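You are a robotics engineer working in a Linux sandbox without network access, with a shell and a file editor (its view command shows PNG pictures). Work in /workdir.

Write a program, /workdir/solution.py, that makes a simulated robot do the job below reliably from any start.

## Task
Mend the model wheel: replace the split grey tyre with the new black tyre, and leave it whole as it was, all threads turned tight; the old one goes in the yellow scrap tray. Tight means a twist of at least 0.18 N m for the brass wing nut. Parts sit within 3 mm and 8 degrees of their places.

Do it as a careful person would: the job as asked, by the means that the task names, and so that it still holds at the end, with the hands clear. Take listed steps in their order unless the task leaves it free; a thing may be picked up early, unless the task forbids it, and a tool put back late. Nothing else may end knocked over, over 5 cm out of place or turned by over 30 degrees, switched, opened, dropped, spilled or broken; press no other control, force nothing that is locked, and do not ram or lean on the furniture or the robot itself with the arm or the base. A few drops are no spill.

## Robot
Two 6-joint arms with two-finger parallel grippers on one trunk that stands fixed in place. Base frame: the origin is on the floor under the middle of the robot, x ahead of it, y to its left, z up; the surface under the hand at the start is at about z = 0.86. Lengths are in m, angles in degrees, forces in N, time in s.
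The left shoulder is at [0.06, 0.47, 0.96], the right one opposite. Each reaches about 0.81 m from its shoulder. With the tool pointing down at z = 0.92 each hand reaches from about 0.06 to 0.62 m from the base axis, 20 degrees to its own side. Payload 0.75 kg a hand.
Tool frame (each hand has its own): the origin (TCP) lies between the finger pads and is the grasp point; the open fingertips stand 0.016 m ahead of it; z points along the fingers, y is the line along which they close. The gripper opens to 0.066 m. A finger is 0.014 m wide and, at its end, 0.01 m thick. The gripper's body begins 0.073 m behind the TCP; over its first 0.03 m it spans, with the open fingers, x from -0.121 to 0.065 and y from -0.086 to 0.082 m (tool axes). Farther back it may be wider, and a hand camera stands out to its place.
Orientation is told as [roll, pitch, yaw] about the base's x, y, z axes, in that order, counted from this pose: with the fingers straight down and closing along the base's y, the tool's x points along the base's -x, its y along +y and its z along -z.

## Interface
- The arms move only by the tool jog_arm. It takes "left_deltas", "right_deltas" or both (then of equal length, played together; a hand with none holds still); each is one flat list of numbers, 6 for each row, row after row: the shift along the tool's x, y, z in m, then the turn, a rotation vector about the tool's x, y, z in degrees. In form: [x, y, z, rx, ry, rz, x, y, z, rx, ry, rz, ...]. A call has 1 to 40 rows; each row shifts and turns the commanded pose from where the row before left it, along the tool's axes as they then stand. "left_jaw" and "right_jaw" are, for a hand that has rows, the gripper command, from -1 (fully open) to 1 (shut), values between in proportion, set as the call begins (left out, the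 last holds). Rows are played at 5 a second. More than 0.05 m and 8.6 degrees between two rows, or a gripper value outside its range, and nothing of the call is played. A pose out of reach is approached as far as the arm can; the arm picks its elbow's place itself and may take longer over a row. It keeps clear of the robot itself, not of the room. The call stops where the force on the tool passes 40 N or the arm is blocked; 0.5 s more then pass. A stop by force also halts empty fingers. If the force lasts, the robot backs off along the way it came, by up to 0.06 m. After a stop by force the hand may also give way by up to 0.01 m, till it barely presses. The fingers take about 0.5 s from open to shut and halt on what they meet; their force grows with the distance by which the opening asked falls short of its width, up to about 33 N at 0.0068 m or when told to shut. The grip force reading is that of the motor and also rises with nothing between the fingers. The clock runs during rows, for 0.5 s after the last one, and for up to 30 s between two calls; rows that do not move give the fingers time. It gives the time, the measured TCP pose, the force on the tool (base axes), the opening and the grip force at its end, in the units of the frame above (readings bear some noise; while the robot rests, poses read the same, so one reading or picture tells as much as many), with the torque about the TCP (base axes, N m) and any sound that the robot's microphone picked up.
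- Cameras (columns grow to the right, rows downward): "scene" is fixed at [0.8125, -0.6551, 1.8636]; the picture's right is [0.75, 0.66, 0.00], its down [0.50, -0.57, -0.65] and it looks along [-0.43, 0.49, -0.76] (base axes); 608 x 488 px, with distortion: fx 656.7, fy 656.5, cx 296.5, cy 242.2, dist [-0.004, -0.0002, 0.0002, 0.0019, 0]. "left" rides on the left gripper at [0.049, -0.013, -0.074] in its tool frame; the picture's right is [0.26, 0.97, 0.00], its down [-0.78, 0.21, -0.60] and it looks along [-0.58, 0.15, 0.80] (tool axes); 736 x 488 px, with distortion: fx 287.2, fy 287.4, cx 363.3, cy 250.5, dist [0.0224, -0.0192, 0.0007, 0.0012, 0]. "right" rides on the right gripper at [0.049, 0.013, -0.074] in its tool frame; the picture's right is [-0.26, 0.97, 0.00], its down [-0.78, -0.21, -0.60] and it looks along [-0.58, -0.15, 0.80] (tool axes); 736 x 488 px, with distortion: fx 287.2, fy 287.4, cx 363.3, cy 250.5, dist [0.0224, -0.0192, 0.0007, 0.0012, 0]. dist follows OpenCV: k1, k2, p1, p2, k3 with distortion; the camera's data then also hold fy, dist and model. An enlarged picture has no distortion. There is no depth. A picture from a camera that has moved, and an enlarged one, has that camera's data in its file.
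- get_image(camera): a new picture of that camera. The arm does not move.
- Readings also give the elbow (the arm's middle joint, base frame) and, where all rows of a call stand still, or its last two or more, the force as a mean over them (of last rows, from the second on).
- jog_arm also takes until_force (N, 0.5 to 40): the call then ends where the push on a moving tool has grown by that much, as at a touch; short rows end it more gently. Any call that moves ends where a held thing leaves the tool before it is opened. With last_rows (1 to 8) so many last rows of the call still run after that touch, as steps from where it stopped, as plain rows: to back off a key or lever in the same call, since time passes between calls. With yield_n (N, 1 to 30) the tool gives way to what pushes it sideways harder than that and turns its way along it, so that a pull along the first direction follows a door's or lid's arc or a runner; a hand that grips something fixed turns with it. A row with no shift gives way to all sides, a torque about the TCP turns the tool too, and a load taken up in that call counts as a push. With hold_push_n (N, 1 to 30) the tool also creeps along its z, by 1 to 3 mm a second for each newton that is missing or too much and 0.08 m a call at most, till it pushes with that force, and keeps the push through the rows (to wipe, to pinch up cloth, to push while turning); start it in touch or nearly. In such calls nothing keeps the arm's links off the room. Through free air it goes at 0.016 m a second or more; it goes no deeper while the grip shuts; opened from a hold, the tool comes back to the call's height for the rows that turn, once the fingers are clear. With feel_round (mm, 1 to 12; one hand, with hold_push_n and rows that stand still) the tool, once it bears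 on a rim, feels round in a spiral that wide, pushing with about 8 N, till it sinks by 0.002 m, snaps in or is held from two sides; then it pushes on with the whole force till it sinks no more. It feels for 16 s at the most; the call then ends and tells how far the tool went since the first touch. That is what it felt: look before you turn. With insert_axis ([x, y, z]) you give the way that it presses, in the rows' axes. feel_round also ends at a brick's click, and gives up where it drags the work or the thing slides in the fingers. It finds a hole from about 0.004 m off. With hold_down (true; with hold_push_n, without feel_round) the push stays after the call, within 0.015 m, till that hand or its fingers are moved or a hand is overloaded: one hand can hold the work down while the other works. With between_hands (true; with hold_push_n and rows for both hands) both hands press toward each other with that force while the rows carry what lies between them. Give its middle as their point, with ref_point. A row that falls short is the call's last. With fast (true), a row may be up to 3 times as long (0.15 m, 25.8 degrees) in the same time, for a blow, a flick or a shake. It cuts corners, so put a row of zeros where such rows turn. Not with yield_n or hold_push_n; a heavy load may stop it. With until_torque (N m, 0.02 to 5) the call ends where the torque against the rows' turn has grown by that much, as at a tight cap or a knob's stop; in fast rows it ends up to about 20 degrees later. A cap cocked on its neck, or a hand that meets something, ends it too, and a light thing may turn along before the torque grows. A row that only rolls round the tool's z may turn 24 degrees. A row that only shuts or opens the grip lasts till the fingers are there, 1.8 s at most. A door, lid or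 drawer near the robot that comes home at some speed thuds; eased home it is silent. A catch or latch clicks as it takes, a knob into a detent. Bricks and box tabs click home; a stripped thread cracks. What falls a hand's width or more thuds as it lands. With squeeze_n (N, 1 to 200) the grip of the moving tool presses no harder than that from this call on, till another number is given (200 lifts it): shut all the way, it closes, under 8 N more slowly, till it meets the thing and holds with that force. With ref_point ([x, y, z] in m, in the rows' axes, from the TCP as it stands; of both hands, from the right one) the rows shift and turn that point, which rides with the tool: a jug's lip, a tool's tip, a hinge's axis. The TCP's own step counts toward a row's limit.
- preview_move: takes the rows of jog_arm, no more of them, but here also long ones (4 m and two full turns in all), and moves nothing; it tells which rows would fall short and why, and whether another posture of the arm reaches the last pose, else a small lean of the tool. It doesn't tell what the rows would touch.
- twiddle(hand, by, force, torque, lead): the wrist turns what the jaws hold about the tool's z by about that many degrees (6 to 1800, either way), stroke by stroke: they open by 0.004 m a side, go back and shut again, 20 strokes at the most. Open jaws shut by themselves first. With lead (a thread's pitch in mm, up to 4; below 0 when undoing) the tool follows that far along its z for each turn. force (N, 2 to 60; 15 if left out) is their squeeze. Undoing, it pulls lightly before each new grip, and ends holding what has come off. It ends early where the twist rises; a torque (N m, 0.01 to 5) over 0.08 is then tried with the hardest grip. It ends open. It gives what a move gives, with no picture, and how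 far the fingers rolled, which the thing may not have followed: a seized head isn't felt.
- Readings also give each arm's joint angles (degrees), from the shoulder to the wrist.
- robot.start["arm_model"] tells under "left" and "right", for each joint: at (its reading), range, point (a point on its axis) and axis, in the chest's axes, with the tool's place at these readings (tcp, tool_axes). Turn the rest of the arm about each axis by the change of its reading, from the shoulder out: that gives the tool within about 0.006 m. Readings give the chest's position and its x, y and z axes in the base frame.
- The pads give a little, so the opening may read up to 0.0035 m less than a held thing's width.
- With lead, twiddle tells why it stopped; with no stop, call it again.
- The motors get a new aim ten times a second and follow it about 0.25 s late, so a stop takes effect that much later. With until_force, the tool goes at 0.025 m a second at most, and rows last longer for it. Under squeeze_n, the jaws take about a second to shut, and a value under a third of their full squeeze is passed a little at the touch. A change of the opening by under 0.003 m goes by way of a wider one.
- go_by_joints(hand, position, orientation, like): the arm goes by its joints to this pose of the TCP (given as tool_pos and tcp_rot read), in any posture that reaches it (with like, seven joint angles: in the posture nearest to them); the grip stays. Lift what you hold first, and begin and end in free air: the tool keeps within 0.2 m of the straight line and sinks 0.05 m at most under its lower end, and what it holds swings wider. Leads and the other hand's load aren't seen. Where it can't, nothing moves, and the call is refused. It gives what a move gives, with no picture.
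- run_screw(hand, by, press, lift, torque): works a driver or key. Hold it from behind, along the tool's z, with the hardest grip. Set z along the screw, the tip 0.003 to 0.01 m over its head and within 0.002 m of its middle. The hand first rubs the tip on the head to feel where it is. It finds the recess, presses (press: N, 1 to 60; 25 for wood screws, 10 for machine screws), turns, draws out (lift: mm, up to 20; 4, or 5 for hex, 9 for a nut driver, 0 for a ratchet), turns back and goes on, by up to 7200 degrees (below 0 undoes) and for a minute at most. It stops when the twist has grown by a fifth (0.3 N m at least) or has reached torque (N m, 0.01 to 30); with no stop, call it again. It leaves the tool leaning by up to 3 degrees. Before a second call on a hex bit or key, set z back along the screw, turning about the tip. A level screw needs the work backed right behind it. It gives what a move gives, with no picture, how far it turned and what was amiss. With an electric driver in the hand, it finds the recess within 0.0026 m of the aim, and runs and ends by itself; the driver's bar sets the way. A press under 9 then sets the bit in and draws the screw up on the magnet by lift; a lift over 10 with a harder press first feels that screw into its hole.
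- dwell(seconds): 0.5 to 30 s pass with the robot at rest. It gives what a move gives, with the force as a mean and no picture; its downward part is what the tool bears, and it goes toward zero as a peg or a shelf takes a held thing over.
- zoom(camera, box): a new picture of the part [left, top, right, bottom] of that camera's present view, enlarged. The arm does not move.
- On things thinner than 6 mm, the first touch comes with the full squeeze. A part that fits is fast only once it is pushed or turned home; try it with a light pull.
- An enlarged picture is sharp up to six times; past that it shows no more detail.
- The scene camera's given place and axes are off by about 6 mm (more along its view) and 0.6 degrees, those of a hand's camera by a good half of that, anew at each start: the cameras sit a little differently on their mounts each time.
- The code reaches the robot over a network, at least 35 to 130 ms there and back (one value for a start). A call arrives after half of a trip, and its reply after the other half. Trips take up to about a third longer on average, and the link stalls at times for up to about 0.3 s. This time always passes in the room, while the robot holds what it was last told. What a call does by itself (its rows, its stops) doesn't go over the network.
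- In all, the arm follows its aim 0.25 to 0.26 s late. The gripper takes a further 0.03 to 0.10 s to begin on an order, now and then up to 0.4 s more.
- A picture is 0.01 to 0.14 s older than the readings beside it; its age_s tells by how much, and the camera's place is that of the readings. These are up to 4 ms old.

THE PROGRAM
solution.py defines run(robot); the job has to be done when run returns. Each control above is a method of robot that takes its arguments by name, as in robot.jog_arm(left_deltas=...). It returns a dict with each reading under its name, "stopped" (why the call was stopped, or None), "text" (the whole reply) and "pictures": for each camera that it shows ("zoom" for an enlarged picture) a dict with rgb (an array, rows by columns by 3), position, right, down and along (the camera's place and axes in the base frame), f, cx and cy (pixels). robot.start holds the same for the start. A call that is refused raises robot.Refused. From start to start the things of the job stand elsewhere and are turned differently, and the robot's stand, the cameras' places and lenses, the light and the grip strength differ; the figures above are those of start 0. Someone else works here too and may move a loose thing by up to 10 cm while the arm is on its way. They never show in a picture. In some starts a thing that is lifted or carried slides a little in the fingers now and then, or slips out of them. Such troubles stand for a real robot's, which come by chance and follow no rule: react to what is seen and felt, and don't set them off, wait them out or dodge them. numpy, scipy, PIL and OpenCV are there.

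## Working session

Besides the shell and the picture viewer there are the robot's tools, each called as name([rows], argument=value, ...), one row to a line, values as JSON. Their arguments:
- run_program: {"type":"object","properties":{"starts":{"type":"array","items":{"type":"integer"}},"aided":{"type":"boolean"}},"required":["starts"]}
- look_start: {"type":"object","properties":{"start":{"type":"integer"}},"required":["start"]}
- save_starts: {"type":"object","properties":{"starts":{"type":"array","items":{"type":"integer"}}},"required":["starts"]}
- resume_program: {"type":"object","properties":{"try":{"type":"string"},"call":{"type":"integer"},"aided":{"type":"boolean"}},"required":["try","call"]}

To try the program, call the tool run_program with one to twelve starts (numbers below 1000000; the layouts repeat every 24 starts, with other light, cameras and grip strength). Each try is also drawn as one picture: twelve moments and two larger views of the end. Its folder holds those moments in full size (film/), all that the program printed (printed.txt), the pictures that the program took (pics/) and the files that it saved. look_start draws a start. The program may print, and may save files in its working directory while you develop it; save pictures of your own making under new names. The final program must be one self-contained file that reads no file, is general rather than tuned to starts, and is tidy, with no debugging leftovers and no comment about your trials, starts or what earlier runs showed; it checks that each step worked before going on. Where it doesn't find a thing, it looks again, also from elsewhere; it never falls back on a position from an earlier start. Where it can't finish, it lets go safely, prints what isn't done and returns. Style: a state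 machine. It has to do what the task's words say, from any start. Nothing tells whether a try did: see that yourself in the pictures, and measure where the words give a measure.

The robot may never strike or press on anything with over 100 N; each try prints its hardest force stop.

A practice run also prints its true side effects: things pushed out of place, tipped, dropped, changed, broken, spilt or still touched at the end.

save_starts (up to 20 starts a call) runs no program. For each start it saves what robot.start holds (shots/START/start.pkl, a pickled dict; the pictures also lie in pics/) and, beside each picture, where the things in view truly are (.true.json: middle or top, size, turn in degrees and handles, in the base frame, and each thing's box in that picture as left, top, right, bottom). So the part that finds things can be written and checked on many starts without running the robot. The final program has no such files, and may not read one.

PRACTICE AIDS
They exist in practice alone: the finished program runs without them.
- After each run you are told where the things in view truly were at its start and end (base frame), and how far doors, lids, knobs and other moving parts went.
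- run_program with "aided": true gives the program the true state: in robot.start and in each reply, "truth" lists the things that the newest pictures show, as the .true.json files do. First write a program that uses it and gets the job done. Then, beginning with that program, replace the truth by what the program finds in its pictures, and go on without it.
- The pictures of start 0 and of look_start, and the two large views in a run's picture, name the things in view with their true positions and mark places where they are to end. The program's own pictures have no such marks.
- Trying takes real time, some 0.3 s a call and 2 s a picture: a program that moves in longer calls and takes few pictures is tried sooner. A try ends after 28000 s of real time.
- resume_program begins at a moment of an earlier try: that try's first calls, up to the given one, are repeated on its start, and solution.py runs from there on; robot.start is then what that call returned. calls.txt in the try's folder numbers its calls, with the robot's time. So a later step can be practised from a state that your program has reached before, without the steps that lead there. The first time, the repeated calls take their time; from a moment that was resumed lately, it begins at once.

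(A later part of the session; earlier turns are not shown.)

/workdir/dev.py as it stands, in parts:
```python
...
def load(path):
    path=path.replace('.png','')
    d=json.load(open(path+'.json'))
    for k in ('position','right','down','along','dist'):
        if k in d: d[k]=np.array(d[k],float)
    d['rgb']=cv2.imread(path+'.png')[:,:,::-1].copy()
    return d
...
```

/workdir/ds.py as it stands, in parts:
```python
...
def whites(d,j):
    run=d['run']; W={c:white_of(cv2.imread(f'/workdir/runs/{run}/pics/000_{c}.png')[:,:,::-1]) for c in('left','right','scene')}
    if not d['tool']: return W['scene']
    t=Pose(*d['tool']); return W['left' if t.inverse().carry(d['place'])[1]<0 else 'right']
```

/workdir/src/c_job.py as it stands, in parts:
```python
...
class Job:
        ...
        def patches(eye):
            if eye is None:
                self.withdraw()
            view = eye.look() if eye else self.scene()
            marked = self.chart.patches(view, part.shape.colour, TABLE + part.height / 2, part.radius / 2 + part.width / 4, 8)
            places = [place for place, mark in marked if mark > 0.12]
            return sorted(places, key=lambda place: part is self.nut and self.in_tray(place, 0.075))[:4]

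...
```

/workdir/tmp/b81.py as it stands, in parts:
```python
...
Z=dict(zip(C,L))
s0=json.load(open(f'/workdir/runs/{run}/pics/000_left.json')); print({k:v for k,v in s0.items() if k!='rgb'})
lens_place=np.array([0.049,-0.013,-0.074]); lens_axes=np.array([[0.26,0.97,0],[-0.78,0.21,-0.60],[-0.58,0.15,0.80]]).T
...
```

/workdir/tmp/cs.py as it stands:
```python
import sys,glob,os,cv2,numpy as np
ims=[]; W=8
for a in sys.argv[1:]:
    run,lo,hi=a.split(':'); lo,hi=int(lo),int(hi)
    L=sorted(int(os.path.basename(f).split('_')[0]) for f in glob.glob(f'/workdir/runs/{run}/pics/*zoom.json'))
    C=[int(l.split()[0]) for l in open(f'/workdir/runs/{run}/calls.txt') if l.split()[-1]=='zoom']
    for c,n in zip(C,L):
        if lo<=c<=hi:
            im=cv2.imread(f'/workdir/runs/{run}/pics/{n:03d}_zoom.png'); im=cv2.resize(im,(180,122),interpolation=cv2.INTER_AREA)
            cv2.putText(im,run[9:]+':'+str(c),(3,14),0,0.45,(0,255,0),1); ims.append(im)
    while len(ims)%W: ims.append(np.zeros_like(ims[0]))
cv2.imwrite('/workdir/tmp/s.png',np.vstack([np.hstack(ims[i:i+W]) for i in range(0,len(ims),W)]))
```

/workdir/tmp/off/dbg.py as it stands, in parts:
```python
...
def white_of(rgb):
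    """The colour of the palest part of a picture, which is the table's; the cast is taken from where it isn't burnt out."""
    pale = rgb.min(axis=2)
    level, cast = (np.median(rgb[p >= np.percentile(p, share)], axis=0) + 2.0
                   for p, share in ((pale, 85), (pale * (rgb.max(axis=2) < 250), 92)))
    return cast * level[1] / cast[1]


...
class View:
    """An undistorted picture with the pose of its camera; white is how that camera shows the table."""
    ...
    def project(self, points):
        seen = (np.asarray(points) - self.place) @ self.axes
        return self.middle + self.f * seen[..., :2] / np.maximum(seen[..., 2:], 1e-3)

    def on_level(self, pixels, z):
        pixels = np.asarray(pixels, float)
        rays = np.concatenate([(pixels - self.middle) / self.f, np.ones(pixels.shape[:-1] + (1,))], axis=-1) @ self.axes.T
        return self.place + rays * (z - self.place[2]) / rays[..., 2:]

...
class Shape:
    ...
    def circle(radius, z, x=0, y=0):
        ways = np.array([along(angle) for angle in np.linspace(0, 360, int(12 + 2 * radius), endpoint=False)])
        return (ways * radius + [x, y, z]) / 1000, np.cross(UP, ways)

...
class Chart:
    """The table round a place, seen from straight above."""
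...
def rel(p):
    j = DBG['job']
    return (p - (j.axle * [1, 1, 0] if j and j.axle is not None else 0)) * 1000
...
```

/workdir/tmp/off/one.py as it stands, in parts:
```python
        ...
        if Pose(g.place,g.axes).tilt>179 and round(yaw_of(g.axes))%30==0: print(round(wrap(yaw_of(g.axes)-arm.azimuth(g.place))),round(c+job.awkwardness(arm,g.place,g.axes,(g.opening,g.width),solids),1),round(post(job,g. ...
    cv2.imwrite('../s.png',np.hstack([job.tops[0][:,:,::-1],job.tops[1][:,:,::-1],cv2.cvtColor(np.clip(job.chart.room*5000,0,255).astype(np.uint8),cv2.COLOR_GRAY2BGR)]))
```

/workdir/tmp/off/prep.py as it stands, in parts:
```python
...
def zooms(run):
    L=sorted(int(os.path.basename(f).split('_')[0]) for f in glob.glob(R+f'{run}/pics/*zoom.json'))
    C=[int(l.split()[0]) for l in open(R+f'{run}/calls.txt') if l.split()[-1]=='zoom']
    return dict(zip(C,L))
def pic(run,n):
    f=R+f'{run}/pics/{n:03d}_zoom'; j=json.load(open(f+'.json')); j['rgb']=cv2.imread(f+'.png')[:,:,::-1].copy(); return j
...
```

View /workdir/tmp/s.png

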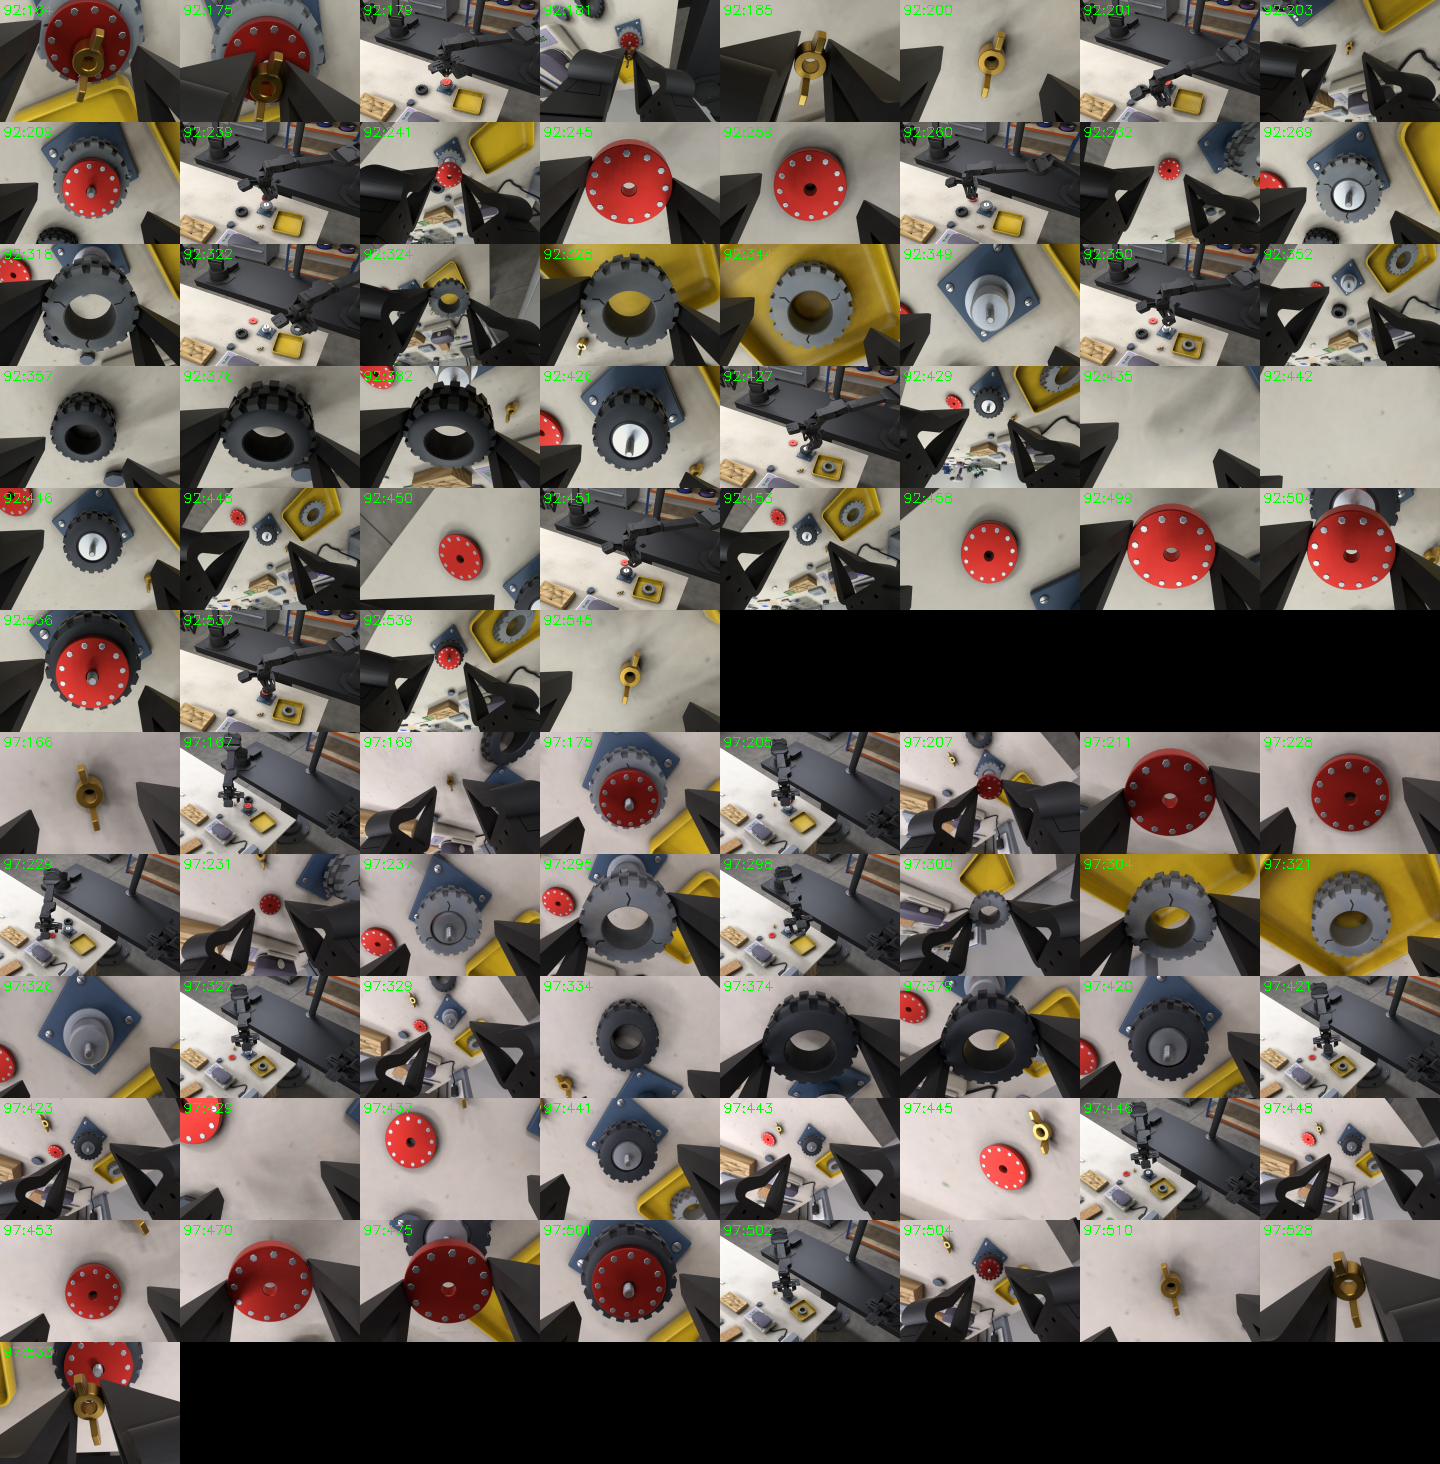

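run_program(starts=[102,103,104,105,106,107,108,109,110,111,112,113])

```text
start 102: the program ran to its end; ended at 848 s after 729 calls; force stops 0; side effects: none; picture: runs/048_start102/film.png
truly, at the start (base frame, m): new black tyre middle [0.353, -0.015, 0.872], turned -162.0 degrees; red bead ring middle [0.4, 0.08, 0.922], turned -90.0 degrees; brass wing nut middle [0.4, 0.08, 0.935], turned -90.0 degrees; split grey tyre middle [0.4, 0.08, 0.906], turned -90.0 degrees; yellow scrap tray top [0.36, 0.198, 0.864], turned -77.0 degrees; yellow scrap tray middle [0.36, 0.198, 0.872], turned -77.0 degrees; battery charger plug middle [0.65, 0.298, 0.96], turned 0.0 degrees; right catch of the spare battery middle [0.596, 0.1, 0.919], slid to -0.0 (shut 0.0, open 0.003); failed grey print with shifted layers middle [0.556, -0.019, 0.867], turned 164.0 degrees; battery charger cord middle [0.625, 0.24, 0.874]; spare drill battery middle [0.63, 0.1, 0.918], turned 0.0 degrees; battery charger middle [0.63, 0.08, 0.884], turned 0.0 degrees; wooden backing block middle [0.65, -0.14, 0.879], turned 94.0 degrees
truly, at the end (base frame, m): new black tyre middle [0.4, 0.08, 0.906], turned -156.0 degrees; red bead ring middle [0.4, 0.08, 0.922], turned -71.0 degrees; brass wing nut middle [0.4, 0.08, 0.934], turned -129.0 degrees; split grey tyre middle [0.359, 0.2, 0.876], turned -52.0 degrees; yellow scrap tray top [0.36, 0.198, 0.864], turned -77.0 degrees; yellow scrap tray middle [0.36, 0.198, 0.872], turned -77.0 degrees; white USB test lamp middle [0.597, -0.369, 0.864], turned 105.0 degrees; battery charger plug middle [0.65, 0.298, 0.96], turned 0.0 degrees; battery charger cord middle [0.625, 0.24, 0.874]
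truly, parts that move: right catch of the spare battery slides from 0 (shut) to 3 (open) mm: -0 at the start, -0 to -0 on the way, -0 at the end
Done: the new tyre is on, the wing nut is tight and the old tyre is in the tray.

start 103: the program ran to its end; ended at 971 s after 840 calls; force stops 0; side effects: none; picture: runs/048_start103/film.png
truly, at the start (base frame, m): new black tyre middle [0.346, 0.041, 0.872], turned -160.0 degrees; red bead ring middle [0.45, 0.08, 0.922], turned -90.0 degrees; brass wing nut middle [0.45, 0.08, 0.935], turned -90.0 degrees; split grey tyre middle [0.45, 0.08, 0.906], turned -90.0 degrees; yellow scrap tray top [0.428, 0.236, 0.864], turned -115.0 degrees; yellow scrap tray middle [0.428, 0.236, 0.872], turned -115.0 degrees; failed grey print with shifted layers middle [0.606, -0.019, 0.867], turned 164.0 degrees; right catch of the spare battery middle [0.646, 0.1, 0.919], slid to -0.0 (shut 0.0, open 0.003)
truly, at the end (base frame, m): new black tyre middle [0.45, 0.08, 0.906], turned 141.0 degrees; red bead ring middle [0.449, 0.08, 0.922], turned -62.0 degrees; brass wing nut middle [0.45, 0.08, 0.934], turned -123.0 degrees; split grey tyre middle [0.427, 0.237, 0.876], turned -44.0 degrees; yellow scrap tray top [0.428, 0.236, 0.864], turned -115.0 degrees; yellow scrap tray middle [0.428, 0.236, 0.872], turned -115.0 degrees; white USB test lamp middle [0.647, -0.369, 0.864], turned 105.0 degrees; battery charger plug middle [0.7, 0.298, 0.96], turned 0.0 degrees
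truly, parts that move: right catch of the spare battery slides from 0 (shut) to 3 (open) mm: -0 at the start, -0 to -0 on the way, -0 at the end; left catch of the spare battery slides from 0 (shut) to 3 (open) mm: -0 at the start, -0 to -0 on the way, -0 at the end
Done: the new tyre is on, the wing nut is tight and the old tyre is in the tray.

start 104: the program ran to its end; ended at 897 s after 776 calls; force stops 0; side effects: none; picture: runs/048_start104/film.png
truly, at the start (base frame, m): new black tyre middle [0.376, -0.134, 0.872], turned 82.0 degrees; red bead ring middle [0.45, -0.12, 0.922], turned -90.0 degrees; brass wing nut middle [0.45, -0.12, 0.935], turned -90.0 degrees; split grey tyre middle [0.45, -0.12, 0.906], turned -90.0 degrees; yellow scrap tray top [0.466, 0.066, 0.864], turned -89.0 degrees; yellow scrap tray middle [0.466, 0.066, 0.872], turned -89.0 degrees; failed grey print with shifted layers middle [0.606, -0.219, 0.867], turned 164.0 degrees; right catch of the spare battery middle [0.646, -0.1, 0.919], slid to -0.0 (shut 0.0, open 0.003); spare drill battery middle [0.68, -0.1, 0.918], turned 0.0 degrees; battery charger middle [0.68, -0.12, 0.884], turned 0.0 degrees; wooden backing block middle [0.7, -0.34, 0.879], turned 94.0 degrees; battery charger plug middle [0.7, 0.098, 0.96], turned 0.0 degrees
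truly, at the end (base frame, m): new black tyre middle [0.45, -0.12, 0.906], turned 89.0 degrees; red bead ring middle [0.449, -0.12, 0.922], turned -66.0 degrees; brass wing nut middle [0.45, -0.12, 0.934], turned 148.0 degrees; split grey tyre middle [0.462, 0.067, 0.876], turned -30.0 degrees; yellow scrap tray top [0.466, 0.066, 0.864], turned -89.0 degrees; failed grey print with shifted layers middle [0.606, -0.219, 0.867], turned 164.0 degrees; white USB test lamp middle [0.647, -0.569, 0.864], turned 105.0 degrees
truly, parts that move: right catch of the spare battery slides from 0 (shut) to 3 (open) mm: -0 at the start, -0 to -0 on the way, -0 at the end
Done: the new tyre is on, the wing nut is tight and the old tyre is in the tray.

start 105: the program ran to its end; ended at 871 s after 777 calls; force stops 0; side effects: none; picture: runs/048_start105/film.png
truly, at the start (base frame, m): new black tyre middle [0.459, -0.179, 0.872], turned -6.0 degrees; red bead ring middle [0.4, 0.03, 0.922], turned -90.0 degrees; brass wing nut middle [0.4, 0.03, 0.935], turned -90.0 degrees; split grey tyre middle [0.4, 0.03, 0.906], turned -90.0 degrees; yellow scrap tray top [0.398, 0.171, 0.864], turned -76.0 degrees; yellow scrap tray middle [0.398, 0.171, 0.872], turned -76.0 degrees; failed grey print with shifted layers middle [0.556, -0.069, 0.867], turned 164.0 degrees; right catch of the spare battery middle [0.596, 0.05, 0.919], slid to -0.0 (shut 0.0, open 0.003); spare drill battery middle [0.63, 0.05, 0.918], turned 0.0 degrees; battery charger plug middle [0.65, 0.248, 0.96], turned 0.0 degrees; battery charger cord middle [0.625, 0.19, 0.874]; battery charger middle [0.63, 0.03, 0.884], turned 0.0 degrees
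truly, at the end (base frame, m): new black tyre middle [0.4, 0.03, 0.906], turned 17.0 degrees; red bead ring middle [0.4, 0.03, 0.922], turned -76.0 degrees; brass wing nut middle [0.4, 0.03, 0.934], turned 44.0 degrees; split grey tyre middle [0.404, 0.169, 0.876], turned -55.0 degrees; yellow scrap tray top [0.398, 0.171, 0.864], turned -76.0 degrees; yellow scrap tray middle [0.398, 0.171, 0.872], turned -76.0 degrees; white USB test lamp middle [0.597, -0.419, 0.864], turned 105.0 degrees; battery charger plug middle [0.65, 0.248, 0.96], turned 0.0 degrees
truly, parts that move: right catch of the spare battery slides from 0 (shut) to 3 (open) mm: -0 at the start, -0 to -0 on the way, -0 at the end
Done: the new tyre is on, the wing nut is tight and the old tyre is in the tray.

start 106: the program ran to its end; ended at 2610 s after 1843 calls; force stops 0; side effects: none; picture: runs/048_start106/film.png
truly, at the start (base frame, m): new black tyre middle [0.336, -0.115, 0.872], turned -154.0 degrees; red bead ring middle [0.4, 0.03, 0.922], turned -90.0 degrees; brass wing nut middle [0.4, 0.03, 0.935], turned -90.0 degrees; split grey tyre middle [0.4, 0.03, 0.906], turned -90.0 degrees; yellow scrap tray top [0.403, 0.166, 0.864], turned -69.0 degrees; yellow scrap tray middle [0.403, 0.166, 0.872], turned -69.0 degrees; right catch of the spare battery middle [0.596, 0.05, 0.919], slid to -0.0 (shut 0.0, open 0.003); battery charger plug middle [0.65, 0.248, 0.96], turned 0.0 degrees; battery charger cord middle [0.625, 0.19, 0.874]; spare drill battery middle [0.63, 0.05, 0.918], turned 0.0 degrees; failed grey print with shifted layers middle [0.556, -0.069, 0.867], turned 164.0 degrees; battery charger middle [0.63, 0.03, 0.884], turned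 0.0 degrees
truly, at the end (base frame, m): new black tyre middle [0.4, 0.03, 0.906], turned -121.0 degrees; red bead ring middle [0.4, 0.03, 0.922], turned -68.0 degrees; brass wing nut middle [0.4, 0.03, 0.934], turned -154.0 degrees; split grey tyre middle [0.402, 0.17, 0.876], turned -56.0 degrees; yellow scrap tray top [0.403, 0.166, 0.864], turned -69.0 degrees; yellow scrap tray middle [0.403, 0.166, 0.872], turned -69.0 degrees; white USB test lamp middle [0.597, -0.419, 0.864], turned 105.0 degrees; battery charger plug middle [0.65, 0.248, 0.96], turned 0.0 degrees
truly, parts that move: right catch of the spare battery slides from 0 (shut) to 3 (open) mm: -0 at the start, -0 to -0 on the way, -0 at the end; left catch of the spare battery slides from 0 (shut) to 3 (open) mm: -0 at the start, -0 to -0 on the way, -0 at the end
Mishap: the black tyre is not to be found
Mishap: the black tyre is not to be found
Mishap: the black tyre is not to be found
Mishap: the black tyre is not to be found
Mishap: the black tyre is not to be found
Mishap: the black tyre is not to be found
Mishap: the black tyre is not to be found
Mishap: the black tyre is not to be found
Mishap: the black tyre is not to be found
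Mishap: the black tyre is not as it should be
Done: the new tyre is on, the wing nut is tight and the old tyre is in the tray.

start 107: the program ran to its end; ended at 856 s after 785 calls; force stops 0; side effects: none; picture: runs/048_start107/film.png
truly, at the start (base frame, m): new black tyre middle [0.464, -0.068, 0.872], turned -61.0 degrees; red bead ring middle [0.4, 0.03, 0.922], turned -90.0 degrees; brass wing nut middle [0.4, 0.03, 0.935], turned -90.0 degrees; split grey tyre middle [0.4, 0.03, 0.906], turned -90.0 degrees; yellow scrap tray top [0.384, 0.152, 0.864], turned -112.0 degrees; yellow scrap tray middle [0.384, 0.152, 0.872], turned -112.0 degrees; failed grey print with shifted layers middle [0.556, -0.069, 0.867], turned 164.0 degrees; right catch of the spare battery middle [0.596, 0.05, 0.919], slid to -0.0 (shut 0.0, open 0.003); battery charger plug middle [0.65, 0.248, 0.96], turned 0.0 degrees; spare drill battery middle [0.63, 0.05, 0.918], turned 0.0 degrees; battery charger cord middle [0.625, 0.19, 0.874]; battery charger middle [0.63, 0.03, 0.884], turned 0.0 degrees; left catch of the spare battery middle [0.664, 0.05, 0.919], slid to -0.0 (shut 0.0, open 0.003)
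truly, at the end (base frame, m): new black tyre middle [0.4, 0.03, 0.906], turned -21.0 degrees; red bead ring middle [0.4, 0.03, 0.922], turned -96.0 degrees; brass wing nut middle [0.4, 0.03, 0.934], turned 48.0 degrees; split grey tyre middle [0.383, 0.156, 0.876], turned -54.0 degrees; yellow scrap tray top [0.384, 0.152, 0.864], turned -112.0 degrees; yellow scrap tray middle [0.384, 0.152, 0.872], turned -112.0 degrees; white USB test lamp middle [0.597, -0.419, 0.864], turned 105.0 degrees; battery charger plug middle [0.65, 0.248, 0.96], turned 0.0 degrees; silver wheel rim middle [0.4, 0.03, 0.911], turned -64.0 degrees
truly, parts that move: right catch of the spare battery slides from 0 (shut) to 3 (open) mm: -0 at the start, -0 to -0 on the way, -0 at the end; left catch of the spare battery slides from 0 (shut) to 3 (open) mm: -0 at the start, -0 to -0 on the way, -0 at the end
Done: the new tyre is on, the wing nut is tight and the old tyre is in the tray.

start 108: the program ran to its end; ended at 875 s after 724 calls; force stops 0; side effects: none; picture: runs/048_start108/film.png
truly, at the start (base frame, m): new black tyre middle [0.449, 0.06, 0.872], turned 147.0 degrees; red bead ring middle [0.45, 0.13, 0.922], turned -90.0 degrees; brass wing nut middle [0.45, 0.13, 0.935], turned -90.0 degrees; split grey tyre middle [0.45, 0.13, 0.906], turned -90.0 degrees; yellow scrap tray top [0.467, 0.291, 0.864], turned -116.0 degrees; yellow scrap tray middle [0.467, 0.291, 0.872], turned -116.0 degrees; right catch of the spare battery middle [0.646, 0.15, 0.919], slid to -0.0 (shut 0.0, open 0.003); battery charger plug middle [0.7, 0.348, 0.96], turned 0.0 degrees; failed grey print with shifted layers middle [0.606, 0.031, 0.867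], turned 164.0 degrees; spare drill battery middle [0.68, 0.15, 0.918], turned 0.0 degrees; battery charger cord middle [0.675, 0.29, 0.874]; battery charger middle [0.68, 0.13, 0.884], turned 0.0 degrees
truly, at the end (base frame, m): new black tyre middle [0.45, 0.13, 0.906], turned 174.0 degrees; red bead ring middle [0.45, 0.129, 0.922], turned -124.0 degrees; brass wing nut middle [0.45, 0.13, 0.934], turned -125.0 degrees; split grey tyre middle [0.467, 0.293, 0.876], turned -35.0 degrees; yellow scrap tray top [0.467, 0.291, 0.864], turned -116.0 degrees; yellow scrap tray middle [0.467, 0.291, 0.872], turned -116.0 degrees; battery charger plug middle [0.7, 0.348, 0.96], turned 0.0 degrees; white USB test lamp middle [0.647, -0.319, 0.864], turned 105.0 degrees
truly, parts that move: right catch of the spare battery slides from 0 (shut) to 3 (open) mm: -0 at the start, -0 to -0 on the way, -0 at the end
Done: the new tyre is on, the wing nut is tight and the old tyre is in the tray.

start 109: the program ran to its end; ended at 884 s after 789 calls; force stops 0; side effects: none; picture: runs/048_start109/film.png
truly, at the start (base frame, m): new black tyre middle [0.42, -0.136, 0.872], turned 12.0 degrees; red bead ring middle [0.4, -0.07, 0.922], turned -90.0 degrees; brass wing nut middle [0.4, -0.07, 0.935], turned -90.0 degrees; split grey tyre middle [0.4, -0.07, 0.906], turned -90.0 degrees; yellow scrap tray top [0.45, 0.079, 0.864], turned -87.0 degrees; yellow scrap tray middle [0.45, 0.079, 0.872], turned -87.0 degrees; failed grey print with shifted layers middle [0.556, -0.169, 0.867], turned 164.0 degrees; right catch of the spare battery middle [0.596, -0.05, 0.919], slid to -0.0 (shut 0.0, open 0.003); battery charger plug middle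 [0.65, 0.148, 0.96], turned 0.0 degrees; battery charger cord middle [0.625, 0.09, 0.874]; spare drill battery middle [0.63, -0.05, 0.918], turned 0.0 degrees; battery charger middle [0.63, -0.07, 0.884], turned 0.0 degrees
truly, at the end (base frame, m): new black tyre middle [0.4, -0.07, 0.906], turned -38.0 degrees; red bead ring middle [0.4, -0.07, 0.922], turned -64.0 degrees; brass wing nut middle [0.4, -0.07, 0.934], turned 143.0 degrees; split grey tyre middle [0.449, 0.08, 0.876], turned -70.0 degrees; yellow scrap tray top [0.45, 0.079, 0.864], turned -87.0 degrees; white USB test lamp middle [0.597, -0.519, 0.864], turned 105.0 degrees; failed grey print with shifted layers middle [0.556, -0.169, 0.867], turned 164.0 degrees; wooden backing block middle [0.65, -0.29, 0.879], turned 94.0 degrees
truly, parts that move: right catch of the spare battery slides from 0 (shut) to 3 (open) mm: -0 at the start, -0 to -0 on the way, -0 at the end; left catch of the spare battery slides from 0 (shut) to 3 (open) mm: -0 at the start, -0 to -0 on the way, -0 at the end
Done: the new tyre is on, the wing nut is tight and the old tyre is in the tray.

start 110: the program ran to its end; ended at 916 s after 825 calls; force stops 0; side effects: none; picture: runs/048_start110/film.png
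truly, at the start (base frame, m): new black tyre middle [0.463, -0.178, 0.872], turned 118.0 degrees; red bead ring middle [0.4, 0.03, 0.922], turned -90.0 degrees; brass wing nut middle [0.4, 0.03, 0.935], turned -90.0 degrees; split grey tyre middle [0.4, 0.03, 0.906], turned -90.0 degrees; yellow scrap tray top [0.41, 0.192, 0.864], turned -75.0 degrees; yellow scrap tray middle [0.41, 0.192, 0.872], turned -75.0 degrees; failed grey print with shifted layers middle [0.556, -0.069, 0.867], turned 164.0 degrees; right catch of the spare battery middle [0.596, 0.05, 0.919], slid to -0.0 (shut 0.0, open 0.003); spare drill battery middle [0.63, 0.05, 0.918], turned 0.0 degrees; battery charger plug middle [0.65, 0.248, 0.96], turned 0.0 degrees; battery charger cord middle [0.625, 0.19, 0.874]; battery charger middle [0.63, 0.03, 0.884], turned 0.0 degrees; left catch of the spare battery middle [0.663, 0.05, 0.919], slid to -0.0 (shut 0.0, open 0.003)
truly, at the end (base frame, m): new black tyre middle [0.4, 0.03, 0.906], turned 109.0 degrees; red bead ring middle [0.4, 0.03, 0.922], turned -71.0 degrees; brass wing nut middle [0.4, 0.03, 0.934], turned -140.0 degrees; split grey tyre middle [0.408, 0.198, 0.876], turned -48.0 degrees; yellow scrap tray top [0.41, 0.192, 0.864], turned -75.0 degrees; yellow scrap tray middle [0.41, 0.192, 0.872], turned -75.0 degrees; white USB test lamp middle [0.597, -0.419, 0.864], turned 105.0 degrees; battery charger plug middle [0.65, 0.248, 0.96], turned 0.0 degrees
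truly, parts that move: right catch of the spare battery slides from 0 (shut) to 3 (open) mm: -0 at the start, -0 to -0 on the way, -0 at the end; left catch of the spare battery slides from 0 (shut) to 3 (open) mm: -0 at the start, -0 to -0 on the way, -0 at the end
Done: the new tyre is on, the wing nut is tight and the old tyre is in the tray.

start 111: the program ran to its end; ended at 928 s after 775 calls; force stops 0; side effects: none; picture: runs/048_start111/film.png
truly, at the start (base frame, m): new black tyre middle [0.435, -0.11, 0.872], turned 102.0 degrees; red bead ring middle [0.4, 0.08, 0.922], turned -90.0 degrees; brass wing nut middle [0.4, 0.08, 0.935], turned -90.0 degrees; split grey tyre middle [0.4, 0.08, 0.906], turned -90.0 degrees; yellow scrap tray top [0.359, 0.206, 0.864], turned -79.0 degrees; yellow scrap tray middle [0.359, 0.206, 0.872], turned -79.0 degrees; right catch of the spare battery middle [0.596, 0.1, 0.919], slid to -0.0 (shut 0.0, open 0.003); failed grey print with shifted layers middle [0.556, -0.019, 0.867], turned 164.0 degrees; spare drill battery middle [0.63, 0.1, 0.918], turned 0.0 degrees; battery charger plug middle [0.65, 0.298, 0.96], turned 0.0 degrees; battery charger cord middle [0.625, 0.24, 0.874]; battery charger middle [0.63, 0.08, 0.884], turned 0.0 degrees; wooden backing block middle [0.65, -0.14, 0.879], turned 94.0 degrees
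truly, at the end (base frame, m): new black tyre middle [0.4, 0.08, 0.906], turned -142.0 degrees; red bead ring middle [0.4, 0.081, 0.922], turned -42.0 degrees; brass wing nut middle [0.4, 0.08, 0.934], turned -127.0 degrees; split grey tyre middle [0.362, 0.211, 0.876], turned -49.0 degrees; yellow scrap tray top [0.359, 0.206, 0.864], turned -79.0 degrees; yellow scrap tray middle [0.359, 0.206, 0.872], turned -79.0 degrees; white USB test lamp middle [0.597, -0.369, 0.864], turned 105.0 degrees; silver wheel rim middle [0.4, 0.08, 0.911], turned -64.0 degrees; battery charger plug middle [0.65, 0.298, 0.96], turned 0.0 degrees; battery charger cord middle [0.625, 0.24, 0.874]
truly, parts that move: right catch of the spare battery slides from 0 (shut) to 3 (open) mm: -0 at the start, -0 to -0 on the way, -0 at the end
Mishap: the bead ring is not as it should be
Done: the new tyre is on, the wing nut is tight and the old tyre is in the tray.

start 112: the program ran to its end; ended at 1414 s after 1270 calls; force stops 0; side effects: none; picture: runs/048_start112/film.png
truly, at the start (base frame, m): new black tyre middle [0.485, -0.014, 0.872], turned -83.0 degrees; red bead ring middle [0.4, 0.03, 0.922], turned -90.0 degrees; brass wing nut middle [0.4, 0.03, 0.935], turned -90.0 degrees; split grey tyre middle [0.4, 0.03, 0.906], turned -90.0 degrees; yellow scrap tray top [0.387, 0.191, 0.864], turned -66.0 degrees; yellow scrap tray middle [0.387, 0.191, 0.872], turned -66.0 degrees; failed grey print with shifted layers middle [0.556, -0.069, 0.867], turned 164.0 degrees; right catch of the spare battery middle [0.596, 0.05, 0.919], slid to -0.0 (shut 0.0, open 0.003); battery charger plug middle [0.65, 0.248, 0.96], turned 0.0 degrees;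 battery charger cord middle [0.625, 0.19, 0.874]; spare drill battery middle [0.63, 0.05, 0.918], turned 0.0 degrees; battery charger middle [0.63, 0.03, 0.884], turned 0.0 degrees; left catch of the spare battery middle [0.664, 0.05, 0.919], slid to -0.0 (shut 0.0, open 0.003)
truly, at the end (base frame, m): new black tyre middle [0.4, 0.03, 0.906], turned -78.0 degrees; red bead ring middle [0.4, 0.031, 0.922], turned 23.0 degrees; brass wing nut middle [0.4, 0.03, 0.934], turned 27.0 degrees; split grey tyre middle [0.384, 0.195, 0.876], turned -52.0 degrees; yellow scrap tray top [0.386, 0.191, 0.864], turned -66.0 degrees; yellow scrap tray middle [0.386, 0.191, 0.872], turned -66.0 degrees; white USB test lamp middle [0.597, -0.419, 0.864], turned 105.0 degrees; battery charger plug middle [0.65, 0.248, 0.96], turned 0.0 degrees
truly, parts that move: right catch of the spare battery slides from 0 (shut) to 3 (open) mm: -0 at the start, -0 to -0 on the way, -0 at the end; left catch of the spare battery slides from 0 (shut) to 3 (open) mm: -0 at the start, -0 to -0 on the way, -0 at the end
Mishap: the wing nut is not on the stud
Mishap: the bead ring is not as it should be
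Mishap: stopped in row 6 (left hand): the held thing left the tool; the commanded pose is now the measured one
Mishap: the part has slipped in the fingers
Done: the new tyre is on, the wing nut is tight and the old tyre is in the tray.

start 113: the program ran to its end; ended at 1089 s after 937 calls; force stops 0; side effects: none; picture: runs/048_start113/film.png
truly, at the start (base frame, m): new black tyre middle [0.329, -0.082, 0.872], turned 108.0 degrees; red bead ring middle [0.4, -0.07, 0.922], turned -90.0 degrees; brass wing nut middle [0.4, -0.07, 0.935], turned -90.0 degrees; split grey tyre middle [0.4, -0.07, 0.906], turned -90.0 degrees; yellow scrap tray top [0.46, 0.095, 0.864], turned -68.0 degrees; yellow scrap tray middle [0.46, 0.095, 0.872], turned -68.0 degrees; failed grey print with shifted layers middle [0.556, -0.169, 0.867], turned 164.0 degrees; right catch of the spare battery middle [0.596, -0.05, 0.919], slid to -0.0 (shut 0.0, open 0.003); spare drill battery middle [0.63, -0.05, 0.918], turned 0.0 degrees; battery charger plug middle [0.65, 0.148, 0.96], turned 0.0 degrees; battery charger middle [0.63, -0.07, 0.884], turned 0.0 degrees; battery charger cord middle [0.625, 0.09, 0.874]; wooden backing block middle [0.65, -0.29, 0.879], turned 94.0 degrees
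truly, at the end (base frame, m): new black tyre middle [0.4, -0.07, 0.906], turned 123.0 degrees; red bead ring middle [0.4, -0.071, 0.922], turned -61.0 degrees; brass wing nut middle [0.4, -0.07, 0.934], turned -33.0 degrees; split grey tyre middle [0.464, 0.095, 0.876], turned -24.0 degrees; yellow scrap tray top [0.46, 0.095, 0.864], turned -68.0 degrees; white USB test lamp middle [0.597, -0.519, 0.864], turned 105.0 degrees; failed grey print with shifted layers middle [0.556, -0.169, 0.867], turned 164.0 degrees; wooden backing block middle [0.65, -0.29, 0.879], turned 94.0 degrees; yellow scrap tray middle [0.46, 0.095, 0.872], turned -68.0 degrees
truly, parts that move: right catch of the spare battery slides from 0 (shut) to 3 (open) mm: -0 at the start, -0 to -0 on the way, -0 at the end
Done: the new tyre is on, the wing nut is tight and the old tyre is in the tray.
```

```bash
cd /workdir; awk '$4=="zoom"{printf "%s ",$1}' runs/048_start106/calls.txt | cut -c1-500; echo; python3 tmp/cs.py 048_start106:0:45 ; python3 - <<'E'
import cv2,numpy as np
a=cv2.imread('/workdir/tmp/s.png'); b=cv2.imread('/workdir/runs/048_start106/pics/000_scene.png'); c=cv2.imread('/workdir/runs/048_start106/pics/000_left.png')
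top=np.hstack([b,c]); top=np.pad(top,((0,0),(0,a.shape[1]-top.shape[1]),(0,0)))
cv2.imwrite('/workdir/tmp/s.png',np.vstack([top,a]))
E
```

```text
3 4 5 6 10 12 14 16 21 23 25 27 28 29 30 31 36 38 40 42 44 46 50 51 52 53 54 58 65 72 76 80 82 84 86 88 90 94 96 98 100 102 104 108 112 116 120 127 128 130 132 133 134 135 136 140 142 144 146 148 150 154 155 156 157 158 162 169 176 180 184 186 188 190 192 194 198 200 202 204 206 208 212 216 220 224 231 232 234 236 237 238 239 240 244 246 248 250 252 254 258 259 260 261 262 266 273 279 283 285 287 289 291 293 297 299 301 303 305 307 311 315 319 323 330 331 333 335 336 337 338 339 343 345 347 349 
```

View /workdir/tmp/s.png

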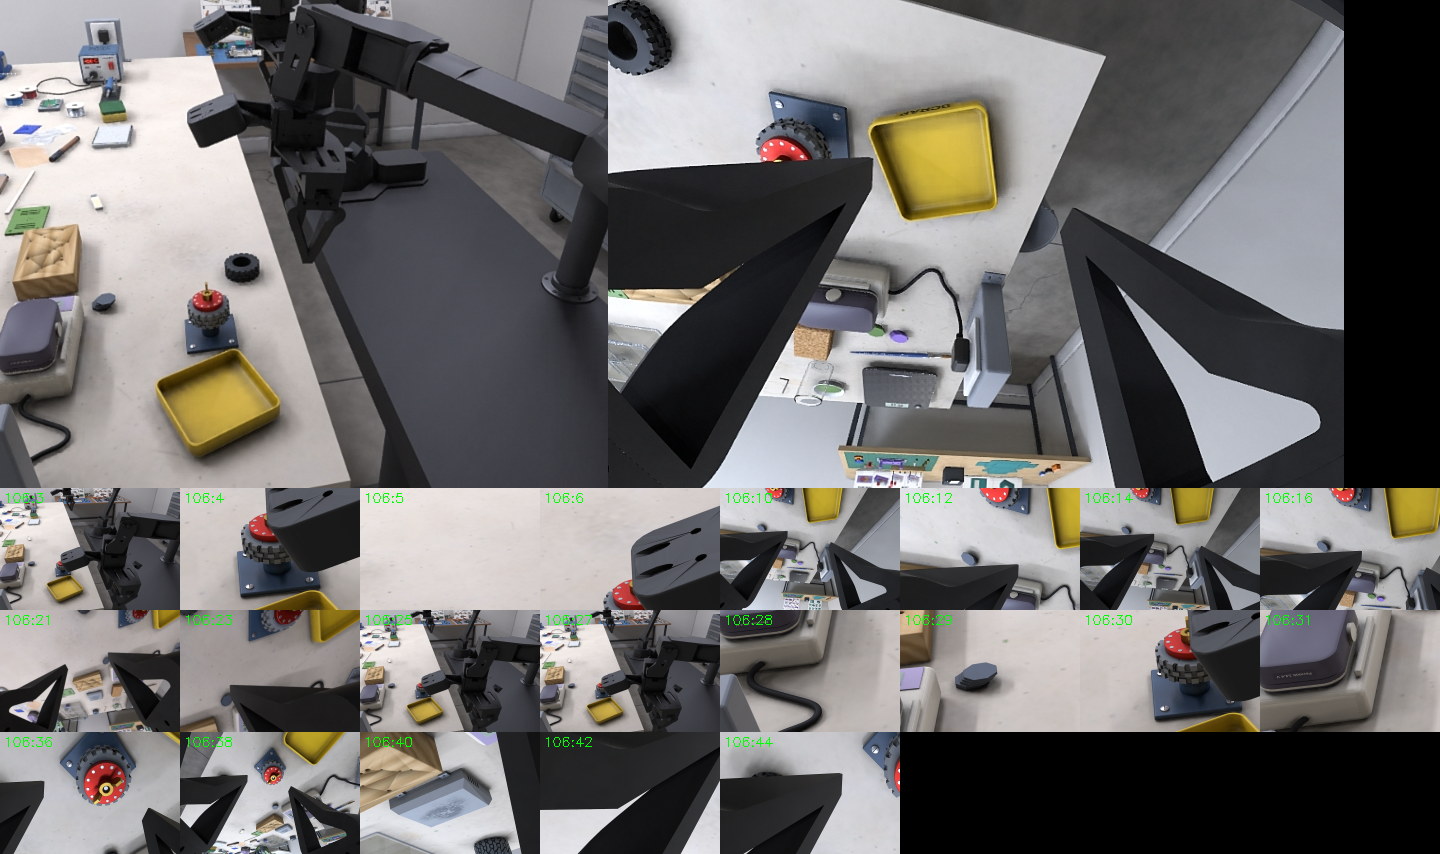

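```bash
cd /workdir; cat > tmp/cams.py <<'E'
import glob,json,os,numpy as np
C={}
for f in glob.glob('/workdir/runs/*/pics/000_scene.json')+glob.glob('/workdir/shots/*/pics/000_scene.json'):
    d=f.split('/')[3]; s=int(d.split('start')[-1])
    if os.path.exists(f.replace('pics/000_scene.json','calls.txt')) and not os.path.exists(f.replace('scene','left')): continue
    C[s]=np.array(json.load(open(f))['position'])
if __name__=='__main__':
    P=np.array([C[s] for s in sorted(C)]); S=np.array(sorted(C)); rel=P-[0.42,0,0.86]
    az=np.degrees(np.arctan2(rel[:,1],rel[:,0])); el=np.degrees(np.arctan2(rel[:,2],np.hypot(*rel[:,:2].T)))
    print(len(S),'az hist',np.histogram(az,range(-180,181,30))[0],'el',np.percentile(el,[0,10,50,90,100]).round(),'dist',np.percentile(np.linalg.norm(rel,axis=1),[0,50,100]).round(2))
    for i in np.argsort(-np.abs(az))[:14]: print(S[i],P[i].round(2),round(az[i]),round(el[i]))
E
python3 tmp/cams.py; python3 - <<'E'
import pickle,numpy as np
s=pickle.load(open('/workdir/shots/10/start.pkl','rb'))
m=s['arm_model']['left']; print(np.round(m['range'],0).tolist()); print(np.round(m['point'],2).tolist())
E
```

```text
108 az hist [ 0  0  1  3 18 29 24 20  8  2  2  1] el [39. 45. 56. 65. 72.] dist [0.71 0.86 1.41]
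42 [-0.23  0.17  1.71] 165 52
44 [-0.13  0.39  1.55] 145 46
68 [-0.14  0.41  1.55] 143 45
111 [ 0.25 -0.53  1.54] -108 51
113 [0.35 0.53 1.58] 98 54
106 [0.41 0.67 1.4 ] 91 39
14 [0.48 0.67 1.47] 85 42
64 [0.55 0.67 1.44] 79 40
57 [0.57 0.65 1.43] 77 40
107 [ 0.56 -0.51  1.48] -75 49
86 [ 0.59 -0.62  1.44] -74 42
2 [0.6  0.52 1.58] 71 52
20 [0.69 0.73 1.86] 70 52
3 [0.64 0.47 1.54] 64 53
[[-175.0, 175.0], [-104.0, 70.0], [0.0, 0.0], [2.0, 178.0], [-175.0, 175.0], [-105.0, 126.0], [-175.0, 175.0]]
[[0.06, 0.47, -0.05], [0.06, 0.47, 0.0], [0.06, 0.47, 0.0], [0.12, 0.4, 0.29], [0.25, 0.25, 0.33], [0.31, 0.17, 0.35], [0.31, 0.18, 0.24]]
```

```bash
cd /workdir/tmp/off; cat > t106.py <<'E'
from prep import *
run='048_start106'; Z=zooms(run)
W={c:white_of(cv2.imread(R+f'{run}/pics/000_{c}.png')[:,:,::-1]) for c in('left','right','scene')}
ch=Chart([0.4,0.03],0.34); ims=[]
for c,n in Z.items():
    if c>112: break
    p=pic(run,n)
    if p['position'][2]<1.3 and p['f']*736/p['rgb'].shape[1]<300:
        v=View(p,W['right' if c==21 else 'left'])
        P=ch.patches(v,'rubber',0.872,0.029/2+0.058/4,8)
        print(c,np.round(p['position'],2),[(np.round(q[:2],2).tolist(),round(m,2)) for q,m in P[:6]])
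        im=v.rgb.copy()
        for k,(q,m) in enumerate(P): cv2.putText(im,str(k),tuple(v.project(q).astype(int)),0,1.2,(0,255,0),3)
        cv2.circle(im,tuple(v.project(np.array([0.336,-0.115,0.872])).astype(int)),25,(255,0,255),2)
        ims.append(cv2.resize(im,(368,244),interpolation=cv2.INTER_AREA))
while len(ims)%3: ims.append(ims[0]*0)
cv2.imwrite('../s.png',np.vstack([np.hstack(ims[i:i+3]) for i in range(0,len(ims),3)])[:,:,::-1])
j=json.load(open(R+f'{run}/pics/000_left.json')); j['rgb']=cv2.imread(R+f'{run}/pics/000_left.png'); v=View(j,W['left']); print('wall',v.on_level([[545,248],[700,70]],0.0).round(2))
E
python3 t106.py
```

```text
10 [0.4 0.1 1.1] [([0.54, 0.03], 0.62), ([0.7, 0.29], 0.58), ([0.62, 0.08], 0.48), ([0.4, 0.04], 0.47), ([0.54, 0.27], 0.39), ([0.53, -0.07], 0.38)]
14 [0.4 0.1 1.1] [([0.7, 0.29], 0.62), ([0.54, 0.03], 0.62), ([0.62, 0.08], 0.46), ([0.4, 0.04], 0.46), ([0.54, 0.27], 0.41), ([0.53, -0.07], 0.38)]
21 [ 0.4 -0.1  1.1] [([0.55, -0.05], 0.74), ([0.54, -0.3], 0.54), ([0.58, 0.25], 0.37), ([0.42, 0.02], 0.36), ([0.68, -0.03], 0.19), ([0.58, 0.16], 0.11)]
38 [0.3 0.1 1.1] [([0.35, -0.07], 0.66), ([0.71, -0.09], 0.61), ([0.72, -0.14], 0.57), ([0.27, -0.29], 0.51), ([0.38, -0.22], 0.45), ([0.71, -0.0], 0.36)]
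82 [ 0.4 -0.   1.1] [([0.51, 0.02], 0.67), ([0.7, 0.34], 0.59), ([0.31, 0.09], 0.44), ([0.23, -0.04], 0.39), ([0.56, 0.25], 0.38), ([0.24, 0.25], 0.32)]
96 [0.5 0.1 1.1] [([0.34, -0.28], 0.46), ([0.3, 0.21], 0.42), ([0.29, -0.2], 0.4), ([0.35, 0.09], 0.33), ([0.33, -0.11], 0.29), ([0.3, 0.11], 0.22)]
wall [[0.8 1.3 0. ]
 [0.  1.4 0. ]]
```

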